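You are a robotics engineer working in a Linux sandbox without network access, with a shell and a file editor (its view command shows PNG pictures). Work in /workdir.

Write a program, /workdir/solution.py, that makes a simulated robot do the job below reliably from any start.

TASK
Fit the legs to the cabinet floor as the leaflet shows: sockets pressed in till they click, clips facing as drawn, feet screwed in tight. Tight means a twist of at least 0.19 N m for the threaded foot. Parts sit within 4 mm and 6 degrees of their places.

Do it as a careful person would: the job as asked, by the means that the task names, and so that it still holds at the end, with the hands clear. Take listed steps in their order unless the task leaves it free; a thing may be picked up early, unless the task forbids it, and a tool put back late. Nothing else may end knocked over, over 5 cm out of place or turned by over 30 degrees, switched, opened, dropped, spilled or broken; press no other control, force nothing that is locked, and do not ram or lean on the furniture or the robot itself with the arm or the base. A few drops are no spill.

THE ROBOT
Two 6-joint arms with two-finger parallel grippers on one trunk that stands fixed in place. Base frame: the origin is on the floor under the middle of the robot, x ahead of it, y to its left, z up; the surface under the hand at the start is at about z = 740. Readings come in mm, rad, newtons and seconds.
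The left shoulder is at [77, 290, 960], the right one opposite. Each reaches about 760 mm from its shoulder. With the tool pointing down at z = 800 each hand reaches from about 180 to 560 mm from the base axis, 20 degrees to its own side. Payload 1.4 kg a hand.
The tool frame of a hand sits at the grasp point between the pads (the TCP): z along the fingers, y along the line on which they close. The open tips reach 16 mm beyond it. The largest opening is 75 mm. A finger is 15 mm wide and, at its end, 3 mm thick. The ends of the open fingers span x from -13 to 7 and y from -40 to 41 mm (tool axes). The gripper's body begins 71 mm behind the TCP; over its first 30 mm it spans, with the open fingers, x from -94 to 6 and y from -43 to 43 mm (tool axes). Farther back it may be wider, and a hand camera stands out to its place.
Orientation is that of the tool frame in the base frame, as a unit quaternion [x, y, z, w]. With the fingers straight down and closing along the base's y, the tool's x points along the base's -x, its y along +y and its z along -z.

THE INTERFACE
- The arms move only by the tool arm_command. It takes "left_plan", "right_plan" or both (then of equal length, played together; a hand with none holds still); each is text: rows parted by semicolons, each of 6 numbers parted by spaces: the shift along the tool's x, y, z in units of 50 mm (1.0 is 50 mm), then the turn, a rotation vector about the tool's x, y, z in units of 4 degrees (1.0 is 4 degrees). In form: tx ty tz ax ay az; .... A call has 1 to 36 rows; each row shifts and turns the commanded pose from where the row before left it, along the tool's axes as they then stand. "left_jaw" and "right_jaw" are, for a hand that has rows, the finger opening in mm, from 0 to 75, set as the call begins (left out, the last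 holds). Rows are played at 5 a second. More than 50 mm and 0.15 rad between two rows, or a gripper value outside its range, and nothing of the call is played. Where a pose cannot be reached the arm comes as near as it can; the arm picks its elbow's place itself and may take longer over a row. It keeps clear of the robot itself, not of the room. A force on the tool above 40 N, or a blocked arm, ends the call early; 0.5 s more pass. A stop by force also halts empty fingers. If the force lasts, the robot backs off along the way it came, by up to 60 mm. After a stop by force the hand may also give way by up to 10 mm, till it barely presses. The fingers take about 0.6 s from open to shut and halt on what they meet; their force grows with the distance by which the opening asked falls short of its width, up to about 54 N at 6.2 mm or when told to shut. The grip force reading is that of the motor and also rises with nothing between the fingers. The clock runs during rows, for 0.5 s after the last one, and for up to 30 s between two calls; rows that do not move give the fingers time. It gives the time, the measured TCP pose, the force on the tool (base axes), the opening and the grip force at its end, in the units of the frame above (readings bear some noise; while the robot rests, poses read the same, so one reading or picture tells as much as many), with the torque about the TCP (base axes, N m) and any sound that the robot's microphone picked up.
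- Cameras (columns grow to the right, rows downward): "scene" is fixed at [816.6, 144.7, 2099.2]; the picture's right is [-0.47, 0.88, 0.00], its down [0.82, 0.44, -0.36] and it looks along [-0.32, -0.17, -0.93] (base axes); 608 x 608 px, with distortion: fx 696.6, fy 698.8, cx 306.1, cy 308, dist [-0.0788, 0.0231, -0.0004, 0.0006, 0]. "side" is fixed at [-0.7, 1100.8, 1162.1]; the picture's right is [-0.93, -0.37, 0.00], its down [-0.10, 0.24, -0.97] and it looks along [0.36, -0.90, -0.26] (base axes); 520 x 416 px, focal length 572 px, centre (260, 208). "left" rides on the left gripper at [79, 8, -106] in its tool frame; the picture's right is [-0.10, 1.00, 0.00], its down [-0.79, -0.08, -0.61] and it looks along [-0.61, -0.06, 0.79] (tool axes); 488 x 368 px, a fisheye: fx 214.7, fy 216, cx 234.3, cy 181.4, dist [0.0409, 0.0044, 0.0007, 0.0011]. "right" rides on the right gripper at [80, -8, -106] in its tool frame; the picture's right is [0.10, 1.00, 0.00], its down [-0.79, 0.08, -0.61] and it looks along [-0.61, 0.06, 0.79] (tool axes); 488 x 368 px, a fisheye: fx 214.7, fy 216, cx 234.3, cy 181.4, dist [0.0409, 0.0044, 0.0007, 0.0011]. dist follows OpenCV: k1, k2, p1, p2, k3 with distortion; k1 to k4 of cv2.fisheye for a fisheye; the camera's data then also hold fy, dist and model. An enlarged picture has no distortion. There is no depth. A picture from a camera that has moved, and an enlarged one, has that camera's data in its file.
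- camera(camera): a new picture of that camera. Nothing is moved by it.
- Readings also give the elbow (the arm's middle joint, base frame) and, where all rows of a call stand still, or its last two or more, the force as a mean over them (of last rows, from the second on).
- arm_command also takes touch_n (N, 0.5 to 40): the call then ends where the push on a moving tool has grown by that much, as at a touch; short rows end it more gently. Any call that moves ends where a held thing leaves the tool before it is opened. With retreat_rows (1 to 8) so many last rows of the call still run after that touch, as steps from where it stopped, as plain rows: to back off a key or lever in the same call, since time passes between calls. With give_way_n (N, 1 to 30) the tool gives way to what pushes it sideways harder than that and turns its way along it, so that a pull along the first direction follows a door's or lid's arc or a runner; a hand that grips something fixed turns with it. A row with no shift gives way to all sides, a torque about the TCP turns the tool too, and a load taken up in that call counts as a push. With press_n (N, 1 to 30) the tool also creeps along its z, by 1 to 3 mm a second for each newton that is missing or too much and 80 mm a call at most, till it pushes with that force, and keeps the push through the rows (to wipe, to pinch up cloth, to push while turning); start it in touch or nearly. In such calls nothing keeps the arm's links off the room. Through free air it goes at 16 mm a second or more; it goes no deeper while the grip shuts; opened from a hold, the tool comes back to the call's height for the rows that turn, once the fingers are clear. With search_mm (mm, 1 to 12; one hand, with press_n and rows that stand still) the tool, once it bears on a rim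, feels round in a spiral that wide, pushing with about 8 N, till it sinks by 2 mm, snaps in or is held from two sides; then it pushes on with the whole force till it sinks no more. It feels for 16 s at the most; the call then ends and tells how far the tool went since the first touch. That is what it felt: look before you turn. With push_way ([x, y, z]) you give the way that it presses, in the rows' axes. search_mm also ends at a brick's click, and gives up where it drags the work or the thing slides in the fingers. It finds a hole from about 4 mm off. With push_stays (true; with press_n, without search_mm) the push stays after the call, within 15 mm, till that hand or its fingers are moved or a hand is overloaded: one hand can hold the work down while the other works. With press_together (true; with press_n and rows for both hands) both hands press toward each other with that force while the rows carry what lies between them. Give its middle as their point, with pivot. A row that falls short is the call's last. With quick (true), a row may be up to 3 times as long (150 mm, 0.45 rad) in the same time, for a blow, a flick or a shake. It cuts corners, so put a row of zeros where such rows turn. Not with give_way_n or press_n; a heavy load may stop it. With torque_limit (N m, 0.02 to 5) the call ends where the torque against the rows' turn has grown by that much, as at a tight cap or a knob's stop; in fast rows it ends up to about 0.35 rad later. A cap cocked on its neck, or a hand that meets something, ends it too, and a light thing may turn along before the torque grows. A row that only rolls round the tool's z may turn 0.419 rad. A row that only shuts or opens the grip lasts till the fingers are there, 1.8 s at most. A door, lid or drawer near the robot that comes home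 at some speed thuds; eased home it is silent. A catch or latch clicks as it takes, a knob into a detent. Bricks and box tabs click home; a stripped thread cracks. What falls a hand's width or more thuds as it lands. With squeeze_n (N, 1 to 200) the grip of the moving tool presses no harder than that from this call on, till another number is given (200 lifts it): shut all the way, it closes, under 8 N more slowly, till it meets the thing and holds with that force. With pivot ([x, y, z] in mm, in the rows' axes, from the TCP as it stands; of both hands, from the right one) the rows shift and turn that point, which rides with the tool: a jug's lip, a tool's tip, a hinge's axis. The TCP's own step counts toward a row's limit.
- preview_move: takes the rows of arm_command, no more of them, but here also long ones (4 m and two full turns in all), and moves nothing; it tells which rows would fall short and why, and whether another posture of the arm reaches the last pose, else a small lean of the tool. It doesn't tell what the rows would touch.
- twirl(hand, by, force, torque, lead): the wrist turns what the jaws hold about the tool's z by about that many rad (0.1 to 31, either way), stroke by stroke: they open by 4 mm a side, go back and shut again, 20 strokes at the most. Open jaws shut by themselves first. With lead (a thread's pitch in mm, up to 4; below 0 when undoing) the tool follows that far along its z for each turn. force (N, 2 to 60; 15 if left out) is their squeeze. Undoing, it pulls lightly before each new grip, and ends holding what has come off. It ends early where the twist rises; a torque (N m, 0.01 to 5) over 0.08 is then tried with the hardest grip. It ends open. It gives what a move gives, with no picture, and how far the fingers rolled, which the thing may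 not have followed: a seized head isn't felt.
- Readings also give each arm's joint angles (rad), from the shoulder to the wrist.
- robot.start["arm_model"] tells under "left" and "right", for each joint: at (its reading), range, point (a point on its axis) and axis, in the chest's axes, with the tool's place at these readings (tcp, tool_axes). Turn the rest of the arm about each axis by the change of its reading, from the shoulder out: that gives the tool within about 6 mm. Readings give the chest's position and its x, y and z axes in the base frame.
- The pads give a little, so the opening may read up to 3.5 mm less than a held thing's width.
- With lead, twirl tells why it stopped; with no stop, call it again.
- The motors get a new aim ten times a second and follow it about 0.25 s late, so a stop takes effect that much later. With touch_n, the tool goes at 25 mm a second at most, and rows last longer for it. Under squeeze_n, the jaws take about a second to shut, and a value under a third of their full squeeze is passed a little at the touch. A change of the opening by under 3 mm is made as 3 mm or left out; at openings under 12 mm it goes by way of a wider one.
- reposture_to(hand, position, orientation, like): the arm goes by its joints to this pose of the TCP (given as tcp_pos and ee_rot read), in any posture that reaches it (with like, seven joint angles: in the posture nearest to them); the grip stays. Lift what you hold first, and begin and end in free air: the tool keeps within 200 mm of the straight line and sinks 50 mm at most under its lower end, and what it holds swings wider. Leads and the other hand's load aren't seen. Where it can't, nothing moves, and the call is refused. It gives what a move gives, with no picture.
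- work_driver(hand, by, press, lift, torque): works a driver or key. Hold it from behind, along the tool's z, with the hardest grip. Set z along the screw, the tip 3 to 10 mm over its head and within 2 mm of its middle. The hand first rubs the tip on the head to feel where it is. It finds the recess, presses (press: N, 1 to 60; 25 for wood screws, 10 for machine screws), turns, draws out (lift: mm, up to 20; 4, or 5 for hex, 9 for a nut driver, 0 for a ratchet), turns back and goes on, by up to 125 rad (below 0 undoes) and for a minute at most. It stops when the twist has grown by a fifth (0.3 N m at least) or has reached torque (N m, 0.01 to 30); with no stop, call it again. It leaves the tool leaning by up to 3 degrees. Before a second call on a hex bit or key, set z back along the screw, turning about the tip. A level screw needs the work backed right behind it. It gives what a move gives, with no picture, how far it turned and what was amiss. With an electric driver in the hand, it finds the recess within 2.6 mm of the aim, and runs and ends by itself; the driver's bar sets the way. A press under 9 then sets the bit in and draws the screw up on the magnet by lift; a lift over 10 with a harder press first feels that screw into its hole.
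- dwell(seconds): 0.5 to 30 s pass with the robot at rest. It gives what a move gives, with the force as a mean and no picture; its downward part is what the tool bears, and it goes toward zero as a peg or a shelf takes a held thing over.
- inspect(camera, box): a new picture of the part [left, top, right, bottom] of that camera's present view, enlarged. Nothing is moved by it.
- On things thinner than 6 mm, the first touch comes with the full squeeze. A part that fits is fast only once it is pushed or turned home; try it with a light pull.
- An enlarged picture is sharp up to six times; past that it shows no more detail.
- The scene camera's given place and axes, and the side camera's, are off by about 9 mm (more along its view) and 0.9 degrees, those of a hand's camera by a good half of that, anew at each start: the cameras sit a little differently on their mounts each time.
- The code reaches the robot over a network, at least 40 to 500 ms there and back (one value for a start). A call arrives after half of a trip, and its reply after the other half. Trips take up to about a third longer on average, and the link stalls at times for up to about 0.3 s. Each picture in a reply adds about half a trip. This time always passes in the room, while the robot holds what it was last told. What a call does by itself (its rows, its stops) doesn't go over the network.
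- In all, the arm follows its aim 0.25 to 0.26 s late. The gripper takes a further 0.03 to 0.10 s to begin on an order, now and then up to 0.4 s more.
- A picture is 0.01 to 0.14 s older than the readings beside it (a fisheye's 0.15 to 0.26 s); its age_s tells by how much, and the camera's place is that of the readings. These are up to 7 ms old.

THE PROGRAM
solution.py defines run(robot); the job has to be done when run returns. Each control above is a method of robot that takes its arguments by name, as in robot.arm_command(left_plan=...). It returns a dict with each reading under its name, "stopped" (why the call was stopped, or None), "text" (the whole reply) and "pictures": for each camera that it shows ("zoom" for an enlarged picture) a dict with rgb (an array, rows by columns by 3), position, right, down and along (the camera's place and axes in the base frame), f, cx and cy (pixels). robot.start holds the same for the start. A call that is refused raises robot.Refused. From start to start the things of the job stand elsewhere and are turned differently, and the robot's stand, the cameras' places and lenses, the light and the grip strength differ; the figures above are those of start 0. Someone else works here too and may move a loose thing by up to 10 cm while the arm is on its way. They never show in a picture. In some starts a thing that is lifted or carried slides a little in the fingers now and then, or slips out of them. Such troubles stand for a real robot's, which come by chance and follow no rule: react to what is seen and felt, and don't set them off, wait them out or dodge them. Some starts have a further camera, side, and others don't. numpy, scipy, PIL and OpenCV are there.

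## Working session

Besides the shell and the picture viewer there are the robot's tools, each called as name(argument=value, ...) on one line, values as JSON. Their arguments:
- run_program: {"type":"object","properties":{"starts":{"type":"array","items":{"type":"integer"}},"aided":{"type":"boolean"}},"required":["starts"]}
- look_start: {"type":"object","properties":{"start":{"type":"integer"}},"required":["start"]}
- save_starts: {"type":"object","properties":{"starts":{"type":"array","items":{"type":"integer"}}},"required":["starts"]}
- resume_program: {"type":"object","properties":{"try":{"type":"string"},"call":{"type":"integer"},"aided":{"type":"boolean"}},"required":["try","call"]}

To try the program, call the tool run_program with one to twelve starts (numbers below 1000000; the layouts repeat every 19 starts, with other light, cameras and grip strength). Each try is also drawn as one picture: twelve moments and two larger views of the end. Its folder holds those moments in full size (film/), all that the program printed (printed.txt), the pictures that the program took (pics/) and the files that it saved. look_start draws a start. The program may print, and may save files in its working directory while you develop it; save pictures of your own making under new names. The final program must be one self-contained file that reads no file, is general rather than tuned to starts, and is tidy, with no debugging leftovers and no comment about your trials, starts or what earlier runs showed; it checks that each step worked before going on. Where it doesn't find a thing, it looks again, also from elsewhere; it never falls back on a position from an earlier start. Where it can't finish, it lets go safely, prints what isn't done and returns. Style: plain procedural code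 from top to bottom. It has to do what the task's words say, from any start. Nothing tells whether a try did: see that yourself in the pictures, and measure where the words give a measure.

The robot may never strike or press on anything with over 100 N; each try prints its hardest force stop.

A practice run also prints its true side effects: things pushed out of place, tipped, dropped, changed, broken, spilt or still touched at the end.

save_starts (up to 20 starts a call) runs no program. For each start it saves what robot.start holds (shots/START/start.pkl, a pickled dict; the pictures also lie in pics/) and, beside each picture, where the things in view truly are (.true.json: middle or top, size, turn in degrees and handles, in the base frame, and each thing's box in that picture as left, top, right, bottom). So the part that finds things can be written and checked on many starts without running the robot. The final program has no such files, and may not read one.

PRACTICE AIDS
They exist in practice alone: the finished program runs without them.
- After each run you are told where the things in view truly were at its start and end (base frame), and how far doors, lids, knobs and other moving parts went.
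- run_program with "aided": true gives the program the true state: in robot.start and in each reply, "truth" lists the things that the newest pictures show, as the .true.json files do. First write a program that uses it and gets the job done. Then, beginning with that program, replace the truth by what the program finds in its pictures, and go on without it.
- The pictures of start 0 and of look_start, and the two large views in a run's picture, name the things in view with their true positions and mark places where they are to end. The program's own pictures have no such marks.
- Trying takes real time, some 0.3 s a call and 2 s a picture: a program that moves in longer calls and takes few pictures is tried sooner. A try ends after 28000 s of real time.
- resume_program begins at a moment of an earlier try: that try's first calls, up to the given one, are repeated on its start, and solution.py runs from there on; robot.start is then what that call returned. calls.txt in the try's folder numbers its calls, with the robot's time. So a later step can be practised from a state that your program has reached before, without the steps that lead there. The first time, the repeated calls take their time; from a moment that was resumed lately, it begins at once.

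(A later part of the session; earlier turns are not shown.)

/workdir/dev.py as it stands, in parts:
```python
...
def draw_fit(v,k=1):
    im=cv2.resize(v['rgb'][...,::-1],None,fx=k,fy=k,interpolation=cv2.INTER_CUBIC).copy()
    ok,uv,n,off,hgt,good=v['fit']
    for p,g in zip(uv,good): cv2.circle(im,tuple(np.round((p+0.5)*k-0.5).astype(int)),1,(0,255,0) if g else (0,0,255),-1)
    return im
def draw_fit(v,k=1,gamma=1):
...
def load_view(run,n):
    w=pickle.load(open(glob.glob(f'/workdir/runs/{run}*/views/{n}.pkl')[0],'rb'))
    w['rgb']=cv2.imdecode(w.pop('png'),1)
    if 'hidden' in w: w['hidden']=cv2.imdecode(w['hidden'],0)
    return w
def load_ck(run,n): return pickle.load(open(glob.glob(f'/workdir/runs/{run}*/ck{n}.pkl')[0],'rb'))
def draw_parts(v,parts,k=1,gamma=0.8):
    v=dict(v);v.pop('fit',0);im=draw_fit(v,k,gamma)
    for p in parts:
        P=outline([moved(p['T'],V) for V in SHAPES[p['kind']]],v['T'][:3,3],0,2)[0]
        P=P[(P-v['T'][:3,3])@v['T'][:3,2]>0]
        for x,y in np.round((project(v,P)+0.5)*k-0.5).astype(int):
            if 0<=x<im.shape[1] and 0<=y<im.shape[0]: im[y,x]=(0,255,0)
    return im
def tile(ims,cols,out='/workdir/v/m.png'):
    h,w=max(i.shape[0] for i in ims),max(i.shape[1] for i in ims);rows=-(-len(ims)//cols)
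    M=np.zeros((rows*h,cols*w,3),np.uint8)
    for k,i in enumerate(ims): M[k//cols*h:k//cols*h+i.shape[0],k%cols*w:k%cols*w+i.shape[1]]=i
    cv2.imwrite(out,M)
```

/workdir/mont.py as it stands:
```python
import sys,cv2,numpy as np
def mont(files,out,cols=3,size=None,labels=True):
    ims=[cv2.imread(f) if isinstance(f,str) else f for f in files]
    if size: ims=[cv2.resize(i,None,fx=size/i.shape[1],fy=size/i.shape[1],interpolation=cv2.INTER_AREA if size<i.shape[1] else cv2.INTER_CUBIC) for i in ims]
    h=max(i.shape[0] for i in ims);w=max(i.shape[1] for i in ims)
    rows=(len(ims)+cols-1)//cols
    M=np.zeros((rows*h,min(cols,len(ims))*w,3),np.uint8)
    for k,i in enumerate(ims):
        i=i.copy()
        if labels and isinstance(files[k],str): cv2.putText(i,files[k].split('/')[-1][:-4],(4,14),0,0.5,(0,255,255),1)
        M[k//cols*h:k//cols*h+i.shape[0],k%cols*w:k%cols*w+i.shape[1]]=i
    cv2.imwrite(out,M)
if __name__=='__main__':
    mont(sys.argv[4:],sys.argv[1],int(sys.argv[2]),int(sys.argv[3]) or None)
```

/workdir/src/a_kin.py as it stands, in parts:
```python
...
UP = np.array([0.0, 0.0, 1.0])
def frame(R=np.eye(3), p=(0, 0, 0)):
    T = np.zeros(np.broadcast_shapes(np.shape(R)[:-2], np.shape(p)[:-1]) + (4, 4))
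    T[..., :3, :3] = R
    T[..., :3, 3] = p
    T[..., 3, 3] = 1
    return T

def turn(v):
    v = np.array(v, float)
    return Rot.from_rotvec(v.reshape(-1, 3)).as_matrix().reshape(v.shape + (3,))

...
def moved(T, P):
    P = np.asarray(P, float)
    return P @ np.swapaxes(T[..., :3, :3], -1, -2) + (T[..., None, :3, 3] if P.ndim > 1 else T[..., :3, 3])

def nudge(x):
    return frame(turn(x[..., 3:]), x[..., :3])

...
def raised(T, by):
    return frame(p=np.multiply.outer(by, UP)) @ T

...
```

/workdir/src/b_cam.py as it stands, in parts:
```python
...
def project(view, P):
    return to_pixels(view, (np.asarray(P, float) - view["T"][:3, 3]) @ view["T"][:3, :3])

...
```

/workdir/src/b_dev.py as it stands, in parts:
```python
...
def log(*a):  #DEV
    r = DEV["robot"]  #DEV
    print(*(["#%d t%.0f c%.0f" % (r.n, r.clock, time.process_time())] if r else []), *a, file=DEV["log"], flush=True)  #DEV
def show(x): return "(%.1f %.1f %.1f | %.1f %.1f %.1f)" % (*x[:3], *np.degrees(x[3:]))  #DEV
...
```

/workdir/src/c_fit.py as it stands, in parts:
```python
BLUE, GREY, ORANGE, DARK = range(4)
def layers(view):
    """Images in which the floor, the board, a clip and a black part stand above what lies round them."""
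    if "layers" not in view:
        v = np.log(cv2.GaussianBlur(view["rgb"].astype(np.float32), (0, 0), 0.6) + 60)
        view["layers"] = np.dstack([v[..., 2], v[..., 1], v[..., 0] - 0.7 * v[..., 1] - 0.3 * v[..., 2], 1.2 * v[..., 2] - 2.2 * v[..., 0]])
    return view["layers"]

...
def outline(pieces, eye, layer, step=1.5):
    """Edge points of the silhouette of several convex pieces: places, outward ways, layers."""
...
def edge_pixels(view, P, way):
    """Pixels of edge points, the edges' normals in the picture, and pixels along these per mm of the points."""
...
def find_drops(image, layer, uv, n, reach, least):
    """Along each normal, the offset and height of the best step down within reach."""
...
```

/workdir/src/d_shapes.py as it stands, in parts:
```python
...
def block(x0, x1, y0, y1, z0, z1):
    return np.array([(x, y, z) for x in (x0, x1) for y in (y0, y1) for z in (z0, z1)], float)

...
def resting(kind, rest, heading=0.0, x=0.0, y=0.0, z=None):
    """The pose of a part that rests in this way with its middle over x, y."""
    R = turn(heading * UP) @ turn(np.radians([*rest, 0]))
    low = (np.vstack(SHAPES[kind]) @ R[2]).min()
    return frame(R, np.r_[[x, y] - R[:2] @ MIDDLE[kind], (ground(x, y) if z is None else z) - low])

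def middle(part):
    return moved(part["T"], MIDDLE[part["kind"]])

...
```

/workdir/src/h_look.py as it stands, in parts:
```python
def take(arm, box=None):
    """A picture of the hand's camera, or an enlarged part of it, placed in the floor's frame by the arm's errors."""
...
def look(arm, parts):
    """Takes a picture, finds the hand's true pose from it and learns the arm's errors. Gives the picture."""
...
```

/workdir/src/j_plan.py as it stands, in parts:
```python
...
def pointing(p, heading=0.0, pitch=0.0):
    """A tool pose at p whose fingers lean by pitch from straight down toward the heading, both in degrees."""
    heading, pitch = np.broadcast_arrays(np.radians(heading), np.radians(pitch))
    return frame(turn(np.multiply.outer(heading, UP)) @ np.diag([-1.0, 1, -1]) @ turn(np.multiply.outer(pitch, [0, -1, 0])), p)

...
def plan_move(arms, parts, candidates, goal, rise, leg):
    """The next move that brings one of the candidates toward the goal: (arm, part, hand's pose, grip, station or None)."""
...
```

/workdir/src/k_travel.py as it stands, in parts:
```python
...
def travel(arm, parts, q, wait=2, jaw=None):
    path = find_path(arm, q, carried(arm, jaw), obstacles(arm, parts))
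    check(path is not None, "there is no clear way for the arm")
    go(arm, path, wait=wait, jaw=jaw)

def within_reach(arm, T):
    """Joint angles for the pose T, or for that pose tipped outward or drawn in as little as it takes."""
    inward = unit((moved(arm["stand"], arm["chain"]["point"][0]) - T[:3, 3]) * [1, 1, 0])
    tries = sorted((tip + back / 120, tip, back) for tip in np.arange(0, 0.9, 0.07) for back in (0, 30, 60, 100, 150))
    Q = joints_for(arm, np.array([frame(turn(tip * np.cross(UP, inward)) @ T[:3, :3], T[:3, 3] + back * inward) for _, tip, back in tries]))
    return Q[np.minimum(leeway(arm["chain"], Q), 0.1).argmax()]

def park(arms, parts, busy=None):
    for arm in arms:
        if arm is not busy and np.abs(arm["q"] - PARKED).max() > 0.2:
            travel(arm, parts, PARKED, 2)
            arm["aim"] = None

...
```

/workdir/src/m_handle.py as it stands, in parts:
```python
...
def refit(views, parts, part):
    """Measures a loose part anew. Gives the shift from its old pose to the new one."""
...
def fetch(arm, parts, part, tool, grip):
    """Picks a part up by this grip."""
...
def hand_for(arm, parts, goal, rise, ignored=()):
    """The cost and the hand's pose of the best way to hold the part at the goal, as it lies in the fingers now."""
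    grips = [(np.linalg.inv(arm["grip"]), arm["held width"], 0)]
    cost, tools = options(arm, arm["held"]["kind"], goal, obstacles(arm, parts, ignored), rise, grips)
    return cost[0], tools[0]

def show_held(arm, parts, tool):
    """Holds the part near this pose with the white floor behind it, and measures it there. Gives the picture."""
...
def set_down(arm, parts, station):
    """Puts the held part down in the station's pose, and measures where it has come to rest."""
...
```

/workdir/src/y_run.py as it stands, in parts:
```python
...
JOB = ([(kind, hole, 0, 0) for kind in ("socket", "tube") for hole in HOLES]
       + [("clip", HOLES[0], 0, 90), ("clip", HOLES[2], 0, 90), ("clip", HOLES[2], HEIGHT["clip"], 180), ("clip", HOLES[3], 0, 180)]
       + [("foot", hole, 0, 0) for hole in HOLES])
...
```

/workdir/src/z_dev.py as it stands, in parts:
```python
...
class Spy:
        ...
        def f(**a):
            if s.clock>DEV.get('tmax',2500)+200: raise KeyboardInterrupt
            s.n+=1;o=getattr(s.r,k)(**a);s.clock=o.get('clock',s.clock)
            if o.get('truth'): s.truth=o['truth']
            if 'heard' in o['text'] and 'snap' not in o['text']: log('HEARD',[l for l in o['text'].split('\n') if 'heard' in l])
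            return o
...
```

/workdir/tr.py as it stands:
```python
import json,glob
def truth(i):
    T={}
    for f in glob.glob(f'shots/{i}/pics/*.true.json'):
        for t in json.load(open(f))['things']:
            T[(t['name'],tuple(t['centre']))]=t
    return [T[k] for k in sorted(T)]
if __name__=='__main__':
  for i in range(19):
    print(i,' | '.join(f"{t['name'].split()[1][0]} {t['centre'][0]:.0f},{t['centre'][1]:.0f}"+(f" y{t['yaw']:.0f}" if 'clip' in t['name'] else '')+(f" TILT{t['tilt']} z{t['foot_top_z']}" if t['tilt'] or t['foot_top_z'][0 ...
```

```bash
cd /workdir; cat src/m_handle.py src/n_screw.py src/y_run.py src/z_dev.py build.py dev.py
```

```text
SEAT = {"socket": 759.0, "tube": 774.0, "clip": 800.0, "foot": 861.0}
MOUTH = {"socket": FLOOR_Z, "tube": 800.0, "clip": 879.0, "foot": 879.0}
SQUEEZE = {"socket": 200, "tube": 200, "clip": 25, "foot": 200}

def refit(views, parts, part):
    """Measures a loose part anew. Gives the shift from its old pose to the new one."""
    doubt = [4, 4, 0.7, 0, 0, 0.15] if part.get("rest") else [4, 4, 2, 0.08, 0.08, 0.15]
    if part["kind"] != "clip" and abs(part["T"][2, 2]) > 0.99:
        doubt[5] = 0
    T, share = fit_part(hiding(views, but(parts, part)), part["kind"], part["T"], doubt, (9, 6, 4, 3, 2, 2))
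    log("  refit", show(gap(part["T"], T)), "%.2f" % share)  #DEV
    check(share > 0.2, "a %s isn't seen where it was" % part["kind"])
    shift, part["T"] = T @ np.linalg.inv(part["T"]), T
    versus(part, "refit")  #DEV
    return shift

def fetch(arm, parts, part, tool, grip):
    """Picks a part up by this grip."""
    kind, width = part["kind"], GRIPS[part["kind"]][grip][1]
    part["failures"] = part.get("failures", 0) + 1
    travel(arm, parts, within_reach(arm, raised(tool, max(915 - tool[2, 3], 80))), 2, opening_for(width))
    views = [look(arm, parts)]
    check_places(views[0], parts)
    tool = refit(views, parts, part) @ tool
    travel(arm, parts, joints_for(arm, raised(tool, 55)), 3)
    views.append(look(arm, parts))
    check_places(views[1], parts)
    tool = refit(views[-1 if part.get("rest") else 0:], parts, part) @ tool
    settle(arm, raised(tool, min(moved(part["T"], np.vstack(SHAPES[kind]))[:, 2].max() - tool[2, 3] + 24, 45)), within=1.5)
    above = straight(arm, tool, step=8, wait=3)
    rep(arm, "down %.1f" % above)  #DEV
    if 1.5 < above < 5:
        above = straight(arm, raised(tool, -above / 2), step=4, wait=2) - above / 2
    check(above < 5, "the fingers met something beside a %s" % kind)
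    stay(arm, 1, 0, squeeze_n=SQUEEZE[kind])
    stay(arm, 2)
    rep(arm, "shut")  #DEV
    check(-4.5 < arm["width"] - width < 2.5, "a %s isn't rightly between the fingers" % kind)
    arm["grip"] = np.linalg.inv(true_pose(arm)) @ part["T"]
    arm["grip"][1, 3] = np.linalg.inv(GRIPS[kind][grip][0])[1, 3]
    arm["held"], arm["held width"], part["held"] = part, arm["width"], True
    straight(arm, raised(true_pose(arm), 55), step=12)
    part["failures"] -= 1

def fit_held(arm, parts, view):
    """Measures how the part lies in the fingers. Gives how well it is seen."""
    part, tool, grip = arm["held"], true_pose(arm), arm["grip"]
    kind = part["kind"]
    views, edges = hiding([view], but(parts, part)), part_edges(kind, 1.0)
    doubt = [2.5, 0.6, 2.5, 0.012, 0.07, 0.08 if kind == "clip" else 0.012]
    place = lambda x: tool @ nudge(x) @ grip
    fits = []
    for x in np.array([(0, 0, 0), (0, 6, 0), (0, 0, 0.2), (0, 0, -0.2), (6, 0, 0), (-6, 0, 0), (0, 12, 0), (0, 5, 0.4), (0, 5, -0.4)]):
        fits.append(fit_edges(views, edges, place, doubt, (10, 7, 5, 3, 2, 2), [x[0], 0, x[1], 0, x[2], 0]))
        if fits[-1][1] > 0.75 * fits[-1][2]:
            break
    x, matched, seen, H = max(fits, key=lambda fit: fit[1] / (fit[2] + 20))
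    share = matched / (seen + 20)
    log("  held", show(x), matched, seen, len(fits), "sd", show(np.sqrt(np.diag(np.linalg.inv(H)))))  #DEV
    if share > 0.35:
        arm["grip"], part["T"] = nudge(x) @ grip, place(x)
    versus(part, "held")  #DEV
    return share

def fit_lean(views, parts, tube):
    """Measures how a tube leans in its socket."""
    pivot = frame(p=[*tube["hole"], SEAT["tube"] + 8])
    place = lambda x: pivot @ nudge(np.r_[x[:2], 0, x[2:], 0]) @ frame(p=-8 * UP)
    start = np.r_[0, 0, turn_of(tube["T"][:3, :3])[:2]] if tube["T"][2, 2] < 1 else None
    x, matched, seen, H = fit_edges(hiding(views, but(parts, tube)), part_edges("tube"), place, [0.5, 0.5, 0.04, 0.04], (8, 5, 3, 2, 2), start)
    log("  lean", show(np.r_[x[:2], 0, x[2:], 0]), matched, seen, "top", moved(place(x), [0, 0, 105])[:2] - tube["hole"], "sd", 97 * np.sqrt(np.diag(np.linalg.inv(H))[2:]))  #DEV
    if matched > 0.4 * seen + 10:
        tube["T"] = place(x)
    versus(tube, "lean")  #DEV

def hand_for(arm, parts, goal, rise, ignored=()):
    """The cost and the hand's pose of the best way to hold the part at the goal, as it lies in the fingers now."""
    grips = [(np.linalg.inv(arm["grip"]), arm["held width"], 0)]
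    cost, tools = options(arm, arm["held"]["kind"], goal, obstacles(arm, parts, ignored), rise, grips)
    return cost[0], tools[0]

def show_held(arm, parts, tool):
    """Holds the part near this pose with the white floor behind it, and measures it there. Gives the picture."""
    shifts = np.array([(x, y, z) for x in range(-90, 151, 15) for y in range(-150, 151, 15) for z in (0, 25)], float)
    poses = frame(p=shifts) @ tool
    eye, at = moved(poses, arm["mount"][:3, 3]), moved(poses @ arm["grip"], MIDDLE[arm["held"]["kind"]])
    behind = eye + (at - eye) * ((FLOOR_Z - eye[:, 2]) / np.minimum(at[:, 2] - eye[:, 2], -10))[:, None]
    cost = np.maximum(np.abs(behind[:, :2]) - [70, 85], 0).sum(1) + 0.3 * np.linalg.norm(shifts, axis=1)
    Q = joints_for(arm, poses[np.argsort(cost)])
    Q = Q[leeway(arm["chain"], Q) > 0.06][:150]
    check(len(Q), "a pose is out of reach")
    travel(arm, parts, Q[np.minimum(room_for(arm, Q, carried(arm), obstacles(arm, parts)), 12).argmax()], 3)
    view = look(arm, parts)
    fit_held(arm, parts, view)
    return view

def bear_down(arm, T):
    """Pushes straight down toward T, harder step by step, to just under the arm's force stop."""
    push = 16
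    for _ in range(5):
        reply = play(arm, line(arm, T), step=8, wait=2, push=-push * UP)
        rep(arm, "push %.0f" % push)  #DEV
        force = reply[arm["hand"] + "_wrist_force"][2]
        if arm["aim"] is None or force > (28 if arm["clicked"] else 34):
            break
        push += min(36 - force, 12)
    relieve(arm)

def press_socket(arm, seated):
    """Presses the socket home from just over its hole, with a new grip if it sticks half way. Gives whether it clicked."""
    arm["clicked"] = False
    above = straight(arm, raised(seated, 5), step=4, wait=2)
    rep(arm, "touch %.1f" % (above + 5))  #DEV
    versus(dict(arm["held"], T=true_pose(arm) @ arm["grip"]), "touch", True)  #DEV
    for _ in range(3):
        bear_down(arm, raised(seated, 2))
        rep(arm, "eased")  #DEV
        if arm["clicked"] or true_pose(arm)[2, 3] - seated[2, 3] > 7:
            break
        stay(arm, 3, opening_for(arm["width"]))
        settle(arm, raised(seated, 4))
        stay(arm, 1, 0)
    return arm["clicked"]

def slide_on(arm, entered, seated):
    """Lowers a part that fits loosely, first a little way and then to its seat. Gives whether it got there."""
    above = straight(arm, entered, step=5, wait=2)
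    rep(arm, "enter %.1f" % above)  #DEV
    if above > 6:
        return False
    above = straight(arm, raised(seated, -3), step=8, wait=2)
    rep(arm, "seat %.1f" % (above - 3))  #DEV
    if above > 4.5:
        above = straight(arm, raised(seated, -3), step=8, wait=3, push=-8 * UP)
        rep(arm, "seat %.1f" % (above - 3))  #DEV
    return above < 6

def rise_over(kind, goal):
    return MOUTH[kind] - goal[2, 3] + 14

def put_in(arm, parts, goal, hole):
    """Fits the held part at its place. Gives whether that worked; if not, the part is still held."""
    part = arm["held"]
    kind, rise = part["kind"], rise_over(part["kind"], goal)
    leg = [p for p in parts if p.get("hole") == hole]
    tube = next((p for p in leg if p["kind"] == "tube"), None)
    for _ in range(4):
        cost, seated = hand_for(arm, parts, goal, rise, leg)
        if not np.isfinite(cost):
            return False
        upright = seated @ arm["grip"]
        views = [show_held(arm, parts, raised(seated, rise + 12))]
        for close in (False, True):
            if tube:
                fit_lean(views[-1:] if kind == "clip" else views, parts, tube)
            lean = moved(tube["T"], HEIGHT["tube"] * UP)[:2] - hole if tube else np.zeros(2)
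            seated = upright @ np.linalg.inv(arm["grip"])
            mouth = frame(p=[*lean, rise - 14]) @ seated
            if not close:
                travel(arm, parts, joints_for(arm, raised(mouth, 16)), 0)
            tip = arm["grip"][:3, 3]
            if not close or np.linalg.norm((moved(true_pose(arm), tip) - moved(mouth, tip))[:2]) > 0.8:
                settle(arm, raised(mouth, 5), point=tip, within=0.8 if close else 1.2)
            if not close:
                views.append(look(arm, parts))
                versus(part, "hover")  #DEV
        if press_socket(arm, seated) if kind == "socket" else slide_on(arm, raised(mouth, -12), seated):
            let_go(arm, max(rise, 40))
            part.update(T=goal, hole=hole)
            return True
        relieve(arm)
        straight(arm, raised(mouth, 16), step=10)
    return False

def set_down(arm, parts, station):
    """Puts the held part down in the station's pose, and measures where it has come to rest."""
    part = arm["held"]
    cost, tool = hand_for(arm, parts, station, 45)
    check(np.isfinite(cost), "a %s can't be set down" % part["kind"])
    level = tool @ arm["grip"]
    show_held(arm, parts, raised(tool, 45))
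    tool = level @ np.linalg.inv(arm["grip"])
    travel(arm, parts, joints_for(arm, raised(tool, 25)), 2)
    look(arm, parts)
    settle(arm, raised(tool, 12), within=3)
    straight(arm, raised(tool, -2), step=4, wait=2)
    rep(arm, "set down")  #DEV
    let_go(arm, 45)
    part.update(T=level, rest=True)
    go(arm, [within_reach(arm, raised(true_pose(arm), 50))], wait=2)
    refit([look(arm, parts)], parts, part)

GRIP_Z = 888.0
TURNS = 3.1

def leaning(T, hole, by):
    """The hand's pose T, leant sideways with the leg about the leg's root."""
    root = frame(p=[*hole, SEAT["tube"] + 11])
    return root @ frame(turn(np.radians(by) * unit(np.cross(T[:3, 1], UP)))) @ np.linalg.inv(root) @ T

def plan_strokes(arms, parts, hole):
    """The arm, and the hand's poses in 10 degree steps, for the best clockwise stroke on a foot."""
    best = (-np.inf, None, None)
    headings = np.arange(180, -181, -10)
    for arm in arms:
        solids = obstacles(arm, parts, [p for p in parts if p.get("hole") == hole and p["kind"] in ("tube", "foot")])
        for pitch in range(0, 46, 5):
            poses = pointing([*hole, GRIP_Z], headings, pitch)
            Q = joints_for(arm, raised(poses[:, None], np.array([-6, 40])))
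            ok = (leeway(arm["chain"], Q).min(1) > 0.12) & (room_for(arm, Q[:, 0], hand_skin(75), solids) > 7)
            first = 0
            for i in range(len(ok)):
                if not ok[i]:
                    first = i + 1
                elif i > first and np.abs(Q[i, 0] - Q[i - 1, 0]).max() > 0.6:
                    first = i
                merit = min(i - first, 16) - pitch / 4 - 0.2 * abs(Q[(first + i) // 2, 0, 5]) + (arm["side"] * hole[1] > 0) * 3
                if 4 <= i - first <= 16 and merit > best[0]:
                    best = (merit, arm, poses[first:i + 1])
    check(best[1], "no hand can turn a foot")
    return best[1:]

def twist_on(arm, reply):
    return float(np.array(reply[arm["hand"] + "_torque"]) @ arm["stand"][2, :3])

def screw(arms, parts, foot):
    """Runs a foot down in strokes and tightens it."""
    hole = foot["hole"]
    arm, poses = plan_strokes(arms, parts, hole)
    log("strokes", arm["hand"], len(poses), "pitch %.0f" % np.degrees(np.arccos(min(1, -poses[0][2, 2]))))  #DEV
    park(arms, parts, arm)
    travel(arm, parts, joints_for(arm, raised(poses[0], 40)), 3, 75)
    look(arm, parts)
    settle(arm, raised(poses[0], 34), within=2)
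    straight(arm, poses[0], step=10, wait=2)
    for stroke in range(int(np.ceil((TURNS + 0.1) * 36 / (len(poses) - 1)))):
        if stroke:
            go(arm, joints_for(arm, poses[::-1]), step=44, wait=1)
        stay(arm, 1, 0, squeeze_n=200)
        check(abs(arm["width"] - 55) < 4, "a foot isn't rightly between the fingers")
        go(arm, joints_for(arm, poses[[0, 0, *range(len(poses))]]), step=44, wait=1, push=-18 * UP)
        rep(arm, "turn")  #DEV
        versus(foot, "turn", True)  #DEV
        versus(next(p for p in parts if p.get("hole") == hole and p["kind"] == "tube"))  #DEV
        relieve(arm)
        stay(arm, 1, 75)
    last = poses[len(poses) // 2 - 2:len(poses) // 2 + 3]
    for lean in (5, 6, 6):
        go(arm, [*joints_for(arm, last[:1])], step=44, wait=2)
        stay(arm, 1, 0)
        play(arm, joints_for(arm, leaning(last[0], hole, lean)[None]), step=10, push=-38 * UP)
        rep(arm, "lean")  #DEV
        for k in (1, 2, 3, 4):
            T = leaning(last[0], hole, lean) @ np.linalg.inv(last[0]) @ last[k]
            play(arm, [joints_for(arm, T)], step=30, wait=0, push=-38 * UP)
            rep(arm, " tight")  #DEV
            versus(foot, "tight", True)  #DEV
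            versus(next(p for p in parts if p.get("hole") == hole and p["kind"] == "tube"))  #DEV
        go(arm, [joints_for(arm, last[4])], wait=1, push=-20 * UP)
        relieve(arm)
        stay(arm, 1, 75)
    straight(arm, raised(true_pose(arm), 40), step=20, wait=2)
    foot["T"] = raised(foot["T"], -13)
    foot["tight"] = True
    look(arm, parts)
    for p in parts:  #DEV
        if p.get("hole") == hole: versus(p, "after", p["kind"] == "socket")  #DEV

# The leaflet's steps: each part's hole, its underside's height over its kind's seat, and the way that a clip's plate faces.
JOB = ([(kind, hole, 0, 0) for kind in ("socket", "tube") for hole in HOLES]
       + [("clip", HOLES[0], 0, 90), ("clip", HOLES[2], 0, 90), ("clip", HOLES[2], HEIGHT["clip"], 180), ("clip", HOLES[3], 0, 180)]
       + [("foot", hole, 0, 0) for hole in HOLES])

def set_aside(arm, parts):
    """Puts down whatever the hand holds, on a free place of the floor."""
    kind = arm["held"]["kind"]
    poses = stations(kind, but(parts, arm["held"]), RESTS[kind])
    set_down(arm, parts, min(poses, key=lambda T: hand_for(arm, parts, T, 45)[0] + 10 * (T[2, 2] < 0.99)))

def recover(arms, parts):
    """Frees the hands and looks for the parts anew."""
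    for arm in arms:
        if np.abs(arm["q"] - PARKED).max() > 0.2:
            if arm["held"]:
                relieve(arm)
                go(arm, [within_reach(arm, raised(true_pose(arm), 30))], step=12)
                set_aside(arm, parts)
            else:
                relieve(arm)
                stay(arm, 3, max(arm["jaw"], opening_for(arm["width"])))
                go(arm, [within_reach(arm, raised(true_pose(arm), np.clip(925 - true_pose(arm)[2, 3], 0, 60)))], step=12)
    survey(arms, parts)

def do_step(arms, parts, step):
    """Makes the next move toward one step of the job. Gives whether the step is done."""
    kind, hole, height, heading = step
    goal = frame(turn(np.radians(heading) * UP), [*hole, SEAT[kind] + height])
    part = next((p for p in parts if p.get("step") == step), None)
    if part is None:
        loose = [p for p in parts if p["kind"] == kind and not p.get("hole")]
        check(loose, "no loose %s is found" % kind)
        move = plan_move(arms, parts, loose, goal, rise_over(kind, goal), [p for p in parts if p.get("hole") == hole])
        check(move, "no hand can get at a %s" % kind)
        arm, part, tool, grip, station = move
        log("MOVE", step, arm["hand"], middle(part).round(), "pitch %.0f" % np.degrees(np.arccos(min(1, -tool[2, 2]))), "w", GRIPS[kind][grip][1], "" if station is None else station[:3, 2:].T.round(2).tolist())  #DEV
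        park(arms, parts, arm)
        fetch(arm, parts, part, tool, grip)
        if station is not None:
            set_down(arm, parts, station)
        elif put_in(arm, parts, goal, hole):
            part["step"] = step
            look(arm, parts)
            versus(part, "DONE")  #DEV
        else:
            set_aside(arm, parts)
        return part.get("step") and kind != "foot"
    screw(arms, parts, part)
    return True

def work(arms, parts, done):
    setbacks, upset = 0, not parts
    while done < len(JOB) and setbacks < 6:
        try:
            if upset:
                recover(arms, parts)
                upset = False
            checkpoint(arms, parts, done)  #DEV
            done += bool(do_step(arms, parts, JOB[done]))
        except RuntimeError as trouble:
            print("Setback:", trouble)
            log("SETBACK", trouble)  #DEV
            upset, setbacks = True, setbacks + 1
    park(arms, parts)
    print("Done." if done == len(JOB) else "Not done: %s" % (JOB[done:],))

def run(robot):
    arms = [make_arm(robot, hand, np.eye(4)) for hand in ("left", "right")]
    for arm in arms:
        play(arm, [PARKED], jaw=75)
    stand = find_floor(view_of(robot.camera(camera="scene")["pictures"]["scene"]))
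    for arm in arms:
        arm["stand"] = stand
    work(arms, [], 0)

OFF={0:(100,0),1:(0,0),2:(50,-50),3:(0,0),4:(50,150),5:(50,-50),6:(100,0),7:(150,50),8:(0,0),9:(100,50),10:(50,0),11:(100,150),12:(150,50),13:(150,0),14:(0,0),15:(0,50),16:(150,150),17:(50,50),18:(0,100)}
class Spy:
    def __init__(s,r): s.r=r;s.start=r.start;s.n=0;s.truth=r.start.get('truth');s.Refused=r.Refused;s.clock=r.start['clock']
    def __getattr__(s,k):
        def f(**a):
            if s.clock>DEV.get('tmax',2500)+200: raise KeyboardInterrupt
            s.n+=1;o=getattr(s.r,k)(**a);s.clock=o.get('clock',s.clock)
            if o.get('truth'): s.truth=o['truth']
            if 'heard' in o['text'] and 'snap' not in o['text']: log('HEARD',[l for l in o['text'].split('\n') if 'heard' in l])
            return o
        return f
def flush_views():
    for v in KEPT:
        w={k:x for k,x in v.items() if k not in('layers','tints','rgb')}
        w['png']=cv2.imencode('.png',v['rgb'])[1]
        if 'hidden' in w: w['hidden']=cv2.imencode('.png',w['hidden'])[1]
        os.makedirs('views',exist_ok=True);pickle.dump(w,open('views/%d.pkl'%v['n'],'wb'))
    KEPT.clear()
def checkpoint(arms,parts,done):
    n=DEV['robot'].n;flush_views();log('CHECKPOINT',n,'done',done)
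    pickle.dump(([{k:v for k,v in a.items() if k!='robot' and k!='reply'} for a in arms],parts,done,n),open('ck%d.pkl'%n,'wb'))
    if done>=DEV.get('until',99) or DEV['robot'].clock>DEV.get('tmax',2500) or os.path.exists('/workdir/STOP') or os.path.exists('STOP'): raise KeyboardInterrupt
def restore(robot):
    arms,parts,done,robot.n=pickle.load(open(DEV['resume'],'rb'))
    for a in arms:
        a['robot']=robot
        if 'goal' not in a: a.update(goal=None,aim=None,lag=LAG.copy(),clicked=False)
    return arms,parts,done
real_run=run
if os.path.exists('/workdir/exp.py'): exec(open('/workdir/exp.py').read())
def run(robot):
    import json,traceback
    start=int(os.getcwd().split('start')[-1].split('_')[0].split('/')[0]) if 'start' in os.getcwd() else None
    if os.path.exists('/workdir/dev.json'): DEV.update(json.load(open('/workdir/dev.json')))
    if robot.start['clock']<1: DEV['resume']=None
    if start is None: start=DEV['start']
    DEV.update(robot=Spy(robot),log=open('log.txt','w'),centre=np.array([335+OFF[start%19][0],-105+OFF[start%19][1],0.]))
    try: work(*restore(DEV['robot'])) if DEV.get('resume') else real_run(DEV['robot'])
    except KeyboardInterrupt: print('stopped early')
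    except Exception: log(traceback.format_exc());print(traceback.format_exc()[-400:])
    finally: flush_views();log('END')
import sys,glob
# build.py exp.py  -> dev solution with experiment ; build.py -> dev solution ; build.py final -> stripped
arg=sys.argv[1] if len(sys.argv)>1 else ''
fs=sorted(glob.glob('/workdir/src/[a-w]_*.py'))+([arg] if arg.endswith('.py') else sorted(glob.glob('/workdir/src/[x-z]_*.py')))
if arg.endswith('.py'): fs.insert(-1,'/workdir/xcommon.py')
s=''.join(open(f).read() for f in fs if not(arg=='final' and '_dev' in f))
if arg=='final': s=''.join(l for l in s.splitlines(True) if '#DEV' not in l)
compile(s,'solution.py','exec')
open('/workdir/solution.py','w').write(s);print(len(s.splitlines()),'lines')
import glob,pickle,json,time
for f in sorted(glob.glob('/workdir/src/[a-w]_*.py')): exec(compile(open(f).read(),f,'exec'))
from tr import truth
from mont import mont
from scipy.optimize import least_squares
np.set_printoptions(suppress=True,precision=2,linewidth=200)
OFF={0:(100,0),1:(0,0),2:(50,-50),3:(0,0),4:(50,150),5:(50,-50),6:(100,0),7:(150,50),8:(0,0),9:(100,50),10:(50,0),11:(100,150),12:(150,50),13:(150,0),14:(0,0),15:(0,50),16:(150,150),17:(50,50),18:(0,100)}
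def centre(i): return np.array([335+OFF[i%19][0],-105+OFF[i%19][1],0.])
ALL=[(x,y) for x in(-85,85) for y in(-160,160)]
def draw_fit(v,k=1):
    im=cv2.resize(v['rgb'][...,::-1],None,fx=k,fy=k,interpolation=cv2.INTER_CUBIC).copy()
    ok,uv,n,off,hgt,good=v['fit']
    for p,g in zip(uv,good): cv2.circle(im,tuple(np.round((p+0.5)*k-0.5).astype(int)),1,(0,255,0) if g else (0,0,255),-1)
    return im
def draw_fit(v,k=1,gamma=1):
    im=cv2.resize((255*(v['rgb'][...,::-1]/255.)**gamma).astype(np.uint8),None,fx=k,fy=k,interpolation=cv2.INTER_CUBIC).copy()
    if 'hidden' in v:
        im[cv2.resize(v['hidden'],im.shape[1::-1],interpolation=0)>0,0]=110
    if 'fit' in v:
        uv,n,off,hgt=v['fit']
        for p,g in zip(uv,(hgt>0)&(abs(off)<1.2)):
            x,y=np.round((p+0.5)*k-0.5).astype(int);im[y:y+2,x:x+2]=(0,255,0) if g else (0,0,255)
    return im
def tool_of(r,h): return frame(Rot.from_quat(r[h+'_ee_rot']).as_matrix(),r[h+'_tcp_pos'])
SETS=[96,97,98,99,100,102,103,104,107,108,112,113]
HEIGHT={'socket':41,'tube':105,'foot':44,'clip':14}
def true_part(t,c):
    kind=next(k for k in SHAPES if k in t['name']);p=np.array(t['centre'])-c
    a=np.radians(t['yaw']-90)
    if kind=='clip': p=p-11*np.array([np.cos(a),np.sin(a),0])
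    return {'kind':kind,'T':frame(turn(a*UP),[p[0],p[1],t['foot_top_z'][0]]),'tilt':t['tilt'],'centre':np.array(t['centre'])-c}
def survey_data(i):
    V,tr,S,arms=pickle.load(open(glob.glob(f'/workdir/runs/*_start{i}/survey.pkl')[-1],'rb'))
    given=V['scene']['T'];m=locate(V['scene'],HOLES,np.r_[[10]*3,[0.016]*3],0.03)
    for n in('zl','zr','zm'): V[n]['T']=V['scene']['T']@np.linalg.inv(given)@V[n]['T']
    return V,[true_part(t,centre(i)) for t in truth(i%19)],S,arms,m
def load_view(run,n):
    w=pickle.load(open(glob.glob(f'/workdir/runs/{run}*/views/{n}.pkl')[0],'rb'))
    w['rgb']=cv2.imdecode(w.pop('png'),1)
    if 'hidden' in w: w['hidden']=cv2.imdecode(w['hidden'],0)
    return w
def load_ck(run,n): return pickle.load(open(glob.glob(f'/workdir/runs/{run}*/ck{n}.pkl')[0],'rb'))
def draw_parts(v,parts,k=1,gamma=0.8):
    v=dict(v);v.pop('fit',0);im=draw_fit(v,k,gamma)
    for p in parts:
        P=outline([moved(p['T'],V) for V in SHAPES[p['kind']]],v['T'][:3,3],0,2)[0]
        P=P[(P-v['T'][:3,3])@v['T'][:3,2]>0]
        for x,y in np.round((project(v,P)+0.5)*k-0.5).astype(int):
            if 0<=x<im.shape[1] and 0<=y<im.shape[0]: im[y,x]=(0,255,0)
    return im
def tile(ims,cols,out='/workdir/v/m.png'):
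    h,w=max(i.shape[0] for i in ims),max(i.shape[1] for i in ims);rows=-(-len(ims)//cols)
    M=np.zeros((rows*h,cols*w,3),np.uint8)
    for k,i in enumerate(ims): M[k//cols*h:k//cols*h+i.shape[0],k%cols*w:k%cols*w+i.shape[1]]=i
    cv2.imwrite(out,M)
```

```bash
cd /workdir; for d in runs/*; do n=$(ls $d/pics 2>/dev/null | grep -c 'zoom.*png'); [ "$n" != 0 ] && echo -n "$(basename $d):$n "; done; echo; du -sh runs; df -h /workdir | tail -1; cat /tmp/crop.py; cat sv.py; python3 -c "
from tr import truth
print([t for t in truth(14) if 'clip' in t['name']][0])"
```

```text
026_start13:14 026_start14:5 026_start6:5 029_start14:15 
850M	runs
/dev/vda        252G  2.5G   79G   3% /
import sys;sys.path.insert(0,'/workdir')
from dev import *
def crop(run,n,at,k=6,half=36,parts=()):
    v=load_view(run,n);v.pop('hidden',0);v.pop('fit',0)
    im=draw_parts(v,parts,k,0.7);c=((project(v,at)+0.5)*k).astype(int);h=half*k
    im=cv2.copyMakeBorder(im,h,h,h,h,0)[max(c[1],0):c[1]+2*h,max(c[0],0):c[0]+2*h].copy();cv2.putText(im,str(n),(4,16),0,0.6,(0,255,255),2);return im
if __name__=='__main__':
    parts=[p for p in load_ck('029_start14',412)[1] if p['kind']=='clip']
    tile([crop('029_start14',n,[*h,807],parts=parts) for n,h in [(339,HOLES[0]),(361,HOLES[2]),(361,HOLES[0]),(384,HOLES[2]),(412,HOLES[3]),(350,HOLES[0])]],3)
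# sv.py run cols scale n n n ... [ckN] : montage of kept views (with parts of checkpoint N, else with last fit)
from dev import *
import sys
run,cols,k=sys.argv[1],int(sys.argv[2]),float(sys.argv[3]);ns=[a for a in sys.argv[4:] if a.isdigit()];ck=[a[2:] for a in sys.argv[4:] if a.startswith('ck')]
ims=[]
for n in ns:
    v=load_view(run,n)
    if 'raw' in sys.argv: v.pop('fit',0);v.pop('hidden',0)
    im=draw_parts(v,load_ck(run,ck[0])[1],k) if ck else draw_fit(v,k,0.8)
    cv2.putText(im,n,(4,16),0,0.6,(0,255,255),2);ims.append(im)
tile(ims,cols)
{'name': 'kickboard clip', 'centre': [202.0, 256.0, 759.0], 'size': [44.0, 46.0, 14.0], 'yaw': -96.0, 'tilt': 0, 'foot_top_z': [752.0, 766.0], 'box': [235, -35, 276, 3]}
```

```bash
cd /workdir; cat > exp.py <<'E'
def zoom_at(arm,P,half):
    v=take(arm);c=project(v,P);return take(arm,(c[0]-half,c[1]-half,c[0]+half,c[1]+half))
def work(arms,parts,done):
    step=JOB[8];kind,hole,height,heading=step
    goal=frame(turn(np.radians(heading)*UP),[*hole,800])
    loose=[p for p in parts if p['kind']=='clip']
    arm,part,tool,grip,station=plan_move(arms,parts,loose,goal,93,[p for p in parts if p.get('hole')==hole])
    park(arms,parts,arm);fetch(arm,parts,part,tool,grip)
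    st=resting('clip',(0,0),np.radians(90),-10,0)
    cost,tool=hand_for(arm,parts,st,45)
    show_held(arm,parts,raised(tool,45))
    v=zoom_at(arm,middle(part),56);v['parts']=[dict(part)];log('zoom held',v['n'])
    set_down(arm,parts,st)
    for h,p in((0,-30),(40,-30),(-50,-10)):
        T=pointing([0,0,0],h,p);C=T@arm['mount'];T[:3,3]=middle(part)-C[:3,3]-185*C[:3,2]
        travel(arm,parts,within_reach(arm,T),3,75);refit([look(arm,parts)],parts,part)
        v=zoom_at(arm,middle(part),42);v['parts']=[dict(part)];log('zoom',v['n'])
E
echo '{"until":16,"tmax":1200,"resume":"'$(ls -d /workdir/runs/026_start14)'/ck257.pkl","start":14}' > dev.json; python3 build.py
```

```text
1547 lines
```

resume_program(try="026_start14", call=257, aided=true)

```text
start 14: the program ran to its end; ended at 522 s after 16 calls; force stops 0; side effects: ul clip3 is still touched; picture: runs/032_start14/film.png
truly, at the start (base frame, mm): leg tube middle [392.0, 312.0, 804.0], turned -91.0 degrees; leg tube middle [378.0, -367.0, 804.0], turned -90.0 degrees; leg tube middle [444.0, 157.0, 804.0], turned -90.0 degrees; leg tube middle [444.0, -367.0, 804.0], turned -90.0 degrees; kickboard clip middle [202.0, 256.0, 759.0], turned -96.0 degrees; kickboard clip middle [207.0, -463.0, 759.0], turned -30.0 degrees; kickboard clip middle [250.0, 320.0, 759.0], turned 175.0 degrees; kickboard clip middle [285.0, -466.0, 759.0], turned -84.0 degrees; leg socket middle [215.0, 167.0, 772.0], turned -90.0 degrees; threaded foot middle [374.0, 206.0, 774.0], turned -91.0 degrees; leg socket middle [215.0, -377.0, 772.0], turned -90.0 degrees; threaded foot middle [372.0, -450.0, 774.0], turned -90.0 degrees; leg socket middle [278.0, 244.0, 772.0], turned 80.0 degrees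; threaded foot middle [455.0, 240.0, 774.0], turned -90.0 degrees; leg socket middle [300.0, -377.0, 772.0], turned -90.0 degrees; threaded foot middle [455.0, -450.0, 774.0], turned -90.0 degrees
truly, at the end (base frame, mm): leg tube middle [420.0, 55.0, 827.0], turned -139.0 degrees; leg tube middle [420.0, -265.0, 826.0], turned -64.0 degrees; leg tube middle [250.0, 56.0, 826.0], turned -117.0 degrees; leg tube middle [250.0, -265.0, 826.0], turned -72.0 degrees; kickboard clip middle [202.0, 256.0, 759.0], turned -96.0 degrees; kickboard clip middle [207.0, -463.0, 759.0], turned -30.0 degrees; kickboard clip middle [321.0, -102.0, 819.0], turned 177.0 degrees; kickboard clip middle [285.0, -466.0, 759.0], turned -84.0 degrees; leg socket middle [250.0, 55.0, 779.0], turned -102.0 degrees; threaded foot middle [374.0, 206.0, 774.0], turned -91.0 degrees; leg socket middle [420.0, -265.0, 779.0], turned -55.0 degrees; threaded foot middle [372.0, -450.0, 774.0], turned -90.0 degrees; leg socket middle [420.0, 55.0, 780.0], turned 10.0 degrees; threaded foot middle [455.0, 240.0, 774.0], turned -90.0 degrees; leg socket middle [250.0, -265.0, 779.0], turned 4.0 degrees; threaded foot middle [455.0, -450.0, 774.0], turned -90.0 degrees
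else real_run(DEV['robot'])
         ~~~~^^^^^^^^^^^^^^^^^^^^^^^^
  File "<string>", line 13, in work
  File "solution.py", line 1341, in set_down
    check(np.isfinite(cost), "a %s can't be set down" % part["kind"])
    ~~~~~^^^^^^^^^^^^^^^^^^^^^^^^^^^^^^^^^^^^^^^^^^^^^^^^^^^^^^^^^^^^
  File "solution.py", line 1045, in check
    raise RuntimeError(trouble)
RuntimeError: a clip can't be set down
```

```bash
cd /workdir; cut -c1-200 runs/032_start14/log.txt | head -30; ls runs/032_start14/views; python3 - <<'E'
from dev import *
import os
n=max(int(f[:-4]) for f in os.listdir('runs/032_start14/views'))
v=load_view('032',n);print(v['rgb'].shape,v['f'])
tile([draw_fit(v,1,0.7),draw_parts(v,v['parts'],1,0.7)],2)
E
```

```text
#257 t489 c1   plan 6.4
#262 t502 c1   look 99/100 (0.4 -0.2 0.0 | -0.1 -0.3 0.0) (0.1 0.1 -0.4 | 0.0 -0.2 0.1)
#262 t502 c1   refit (-1.7 0.1 0.3 | -0.0 0.0 1.3) 0.62
#262 t502 c1    truth refit clip [-85. 425. 759.] est-truth [-0.  -1.7  0.3] tilt 0/0.0 yaw 175.0/175.4 [752.0, 766.0]
#264 t505 c1   look 83/89 (-0.1 -1.5 -0.1 | -0.1 -0.2 -0.0) (-0.2 -0.7 0.0 | 0.0 -0.1 0.0)
#264 t505 c1   refit (0.7 0.3 0.1 | -0.0 0.0 -0.7) 0.33
#264 t505 c1    truth refit clip [-85. 425. 759.] est-truth [-0.1 -1.   0.4] tilt 0/0.0 yaw 175.0/174.7 [752.0, 766.0]
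#265 t508 c1   settle 1.2 [ 1.  2. -7. -6. -0. -2.]
#266 t510 c1 down -0.3 l [-86.7 414.  771.1] F [0.09, -0.64, 2.61] Q [0.04, 0.05, 0.01] w 56.9  
#268 t513 c1 shut l [-88.  413.9 770.4] F [0.29, -0.53, 3.7] Q [0.05, -0.01, -0.01] w 40.6  
#271 t520 c1   look 94/94 (-2.2 -1.1 0.5 | 0.1 0.2 0.1) (-1.1 -0.6 0.5 | 0.1 0.2 0.1)
#271 t520 c1   held (0.7 -0.2 -0.5 | -0.6 -5.7 2.4) 174 231 4 sd (0.2 0.1 0.6 | 0.5 0.5 0.3)
#271 t520 c1    truth held clip [-15.   3. 819.] est-truth [ 1.8 -1.8 -1.7] tilt 1/5.2 yaw 177.0/176.9 [811.0, 826.0]
#273 t520 c1 zoom held 273
#273 t520 c1 Traceback (most recent call last):
  File "solution.py", line 1544, in run
    try: work(*restore(DEV['robot'])) if DEV.get('resume') else real_run(DEV['robot'])
         ~~~~^^^^^^^^^^^^^^^^^^^^^^^^
  File "<string>", line 13, in work
  File "solution.py", line 1341, in set_down
    check(np.isfinite(cost), "a %s can't be set down" % part["kind"])
    ~~~~~^^^^^^^^^^^^^^^^^^^^^^^^^^^^^^^^^^^^^^^^^^^^^^^^^^^^^^^^^^^^
  File "solution.py", line 1045, in check
    raise RuntimeError(trouble)
RuntimeError: a clip can't be set down

#273 t520 c1 END
262.pkl
264.pkl
271.pkl
272.pkl
273.pkl
(488, 488, 3) [868.7 868.7]
```

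View /workdir/v/m.png

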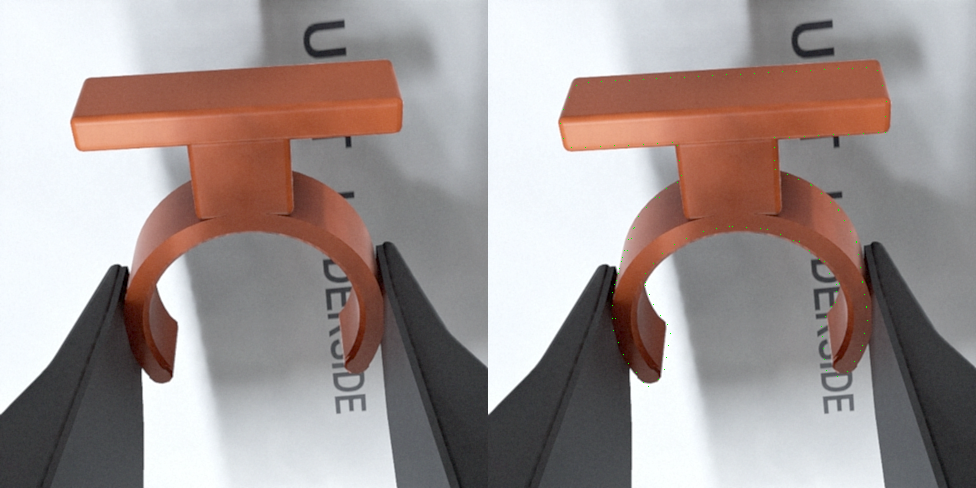

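```bash
cd /workdir; cat > an26.py <<'E'
from dev import *
v=load_view('032',273);T0=v['parts'][0]['T'];arms,parts,_,_=load_ck('026_start14',257)
def shape(p):
    ri,ro,ai,ao,nw,x0,x1,pw,nz0,nz1=p
    n=14;A=np.linspace(-ai,ai,n+1);B=np.linspace(-ao,ao,n+1)
    out=[np.array([(r*np.cos(np.radians(a)),r*np.sin(np.radians(a)),z) for r,a in((ri,A[i]),(ri,A[i+1]),(ro,B[i]),(ro,B[i+1])) for z in(0,14)]) for i in range(n)]
    return out+[block(18,30,-nw,nw,nz0,nz1),block(x0,x1,-pw,pw,0,14)]
p=np.array([16.6,20.2,120,124,6.5,29.5,34,22,0,14.]);sp=np.array([1,1,6,6,1,1,.2,.2,1,1.])
yaw=np.arctan2(T0[1,0],T0[0,0]);T0=frame(turn(yaw*UP),T0[:3,3]+[-1.8,1.8,1.7]);sx=np.array([3,3,3,.03,.03,.05]);x=np.zeros(6);p0=p.copy()
def sd(pp,xx,Q):
    # signed distance (px) of picture points Q from the silhouette
    best=np.full(len(Q),1e9)
    for V in shape(pp):
        uv=project(v,moved(T0@nudge(xx),V));H=ConvexHull(uv).equations
        best=np.minimum(best,(Q@H[:,:2].T+H[:,2]).max(1))
    return best
for reach in(14,10,7,5,4,3,3):
    T=T0@nudge(x);P,way,layer=outline([moved(T,V) for V in shape(p)],v['T'][:3,3],ORANGE,0.4)
    uv,n,G=edge_pixels(v,P,way);off,h=find_drops(layers(v),layer,uv,n,reach,0.06);Q=(uv+off[:,None]*n)[h>0]
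    r=least_squares(lambda z:np.r_[sd(p0+z[:10]*sp,z[10:]*sx,Q),z*2],np.r_[(p-p0)/sp,x/sx],loss='soft_l1',f_scale=1,max_nfev=12)
    p,x=p0+r.x[:10]*sp,r.x[10:]*sx
print(p,show(x),np.percentile(abs(r.fun[:-16]),[50,80,95]))
im=cv2.resize((255*(v['rgb'][...,::-1]/255.)**.6).astype(np.uint8),None,fx=2.4,fy=2.4,interpolation=cv2.INTER_CUBIC)
T=T0@nudge(x);P=outline([moved(T,V) for V in shape(p)],v['T'][:3,3],ORANGE,0.3)[0]
for a in np.round((project(v,P)+.5)*2.4-.5).astype(int): cv2.circle(im,tuple(a),1,(0,255,0),-1)
cv2.imwrite('v/m.png',im[100:1000,120:1020])
E
python3 an26.py
```

```text
[ 16.84  20.1  123.1  128.19   6.71  30.3   34.59  21.35   0.    14.09] (0.4 -2.2 0.7 | 1.1 1.0 -0.0) [0.3  0.81 1.67]
```

View /workdir/v/m.png

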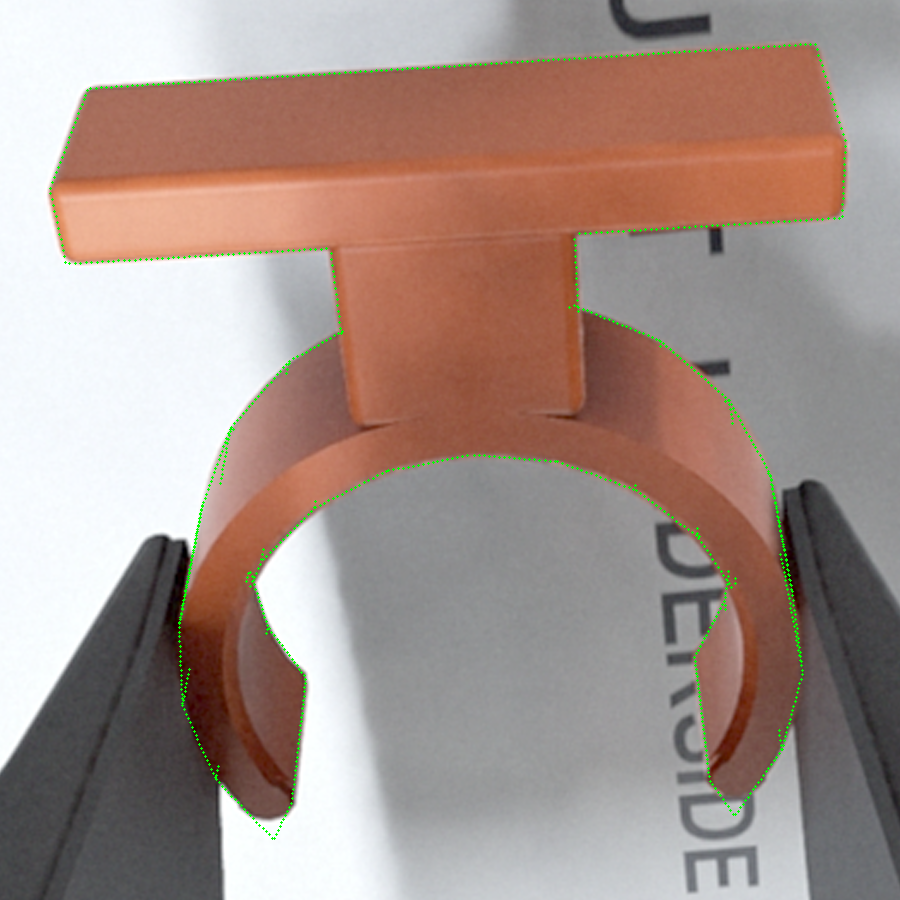

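```bash
cd /workdir; python3 - <<'E'
s=open('an26.py').read()
a=s.index('def shape');b=s.index('yaw=np')
s=s[:a]+'''def shape(p):
    ri,ro,ai,ao,nw,x0,x1,pw,b,bi=p
    n=16;A=np.radians(np.linspace(-ao,ao,n+1));A[0]=-np.radians(ai);A[-1]=np.radians(ai)
    sec=[(ri+bi,0),(ri,bi),(ri,14-bi),(ri+bi,14),(ro,14),(ro,0)]
    out=[np.array([(r*np.cos(a),r*np.sin(a),z) for a in A[i:i+2] for r,z in sec]) for i in range(n)]
    for s,i in((-1,0),(1,n-1)): out[i]=np.vstack([out[i],[((ri+ro)/2*np.cos(np.radians(ao)),s*(ri+ro)/2*np.sin(np.radians(ao)),z) for z in(0,14)]])
    return out+[block(18,30.5,-nw,nw,0,14),np.vstack([block(x0+b*(k!=0),x1-b*(k!=0),-pw+b*(k!=1),pw-b*(k!=1),b*(k!=2),14-b*(k!=2)) for k in range(3)])]
p=np.array([17,20.5,122,127,7,30,34,22,.5,.7]);sp=np.array([1,1,6,6,1,1,.02,.02,.5,.5])
'''+s[b:]
open('an26.py','w').write(s)
E
python3 an26.py
```

```text
[ 16.37  19.64 122.56 124.59   6.58  29.48  34.01  21.13   0.52   0.36] (2.0 -2.3 2.9 | 1.1 1.1 -0.0) [0.32 0.86 1.72]
```

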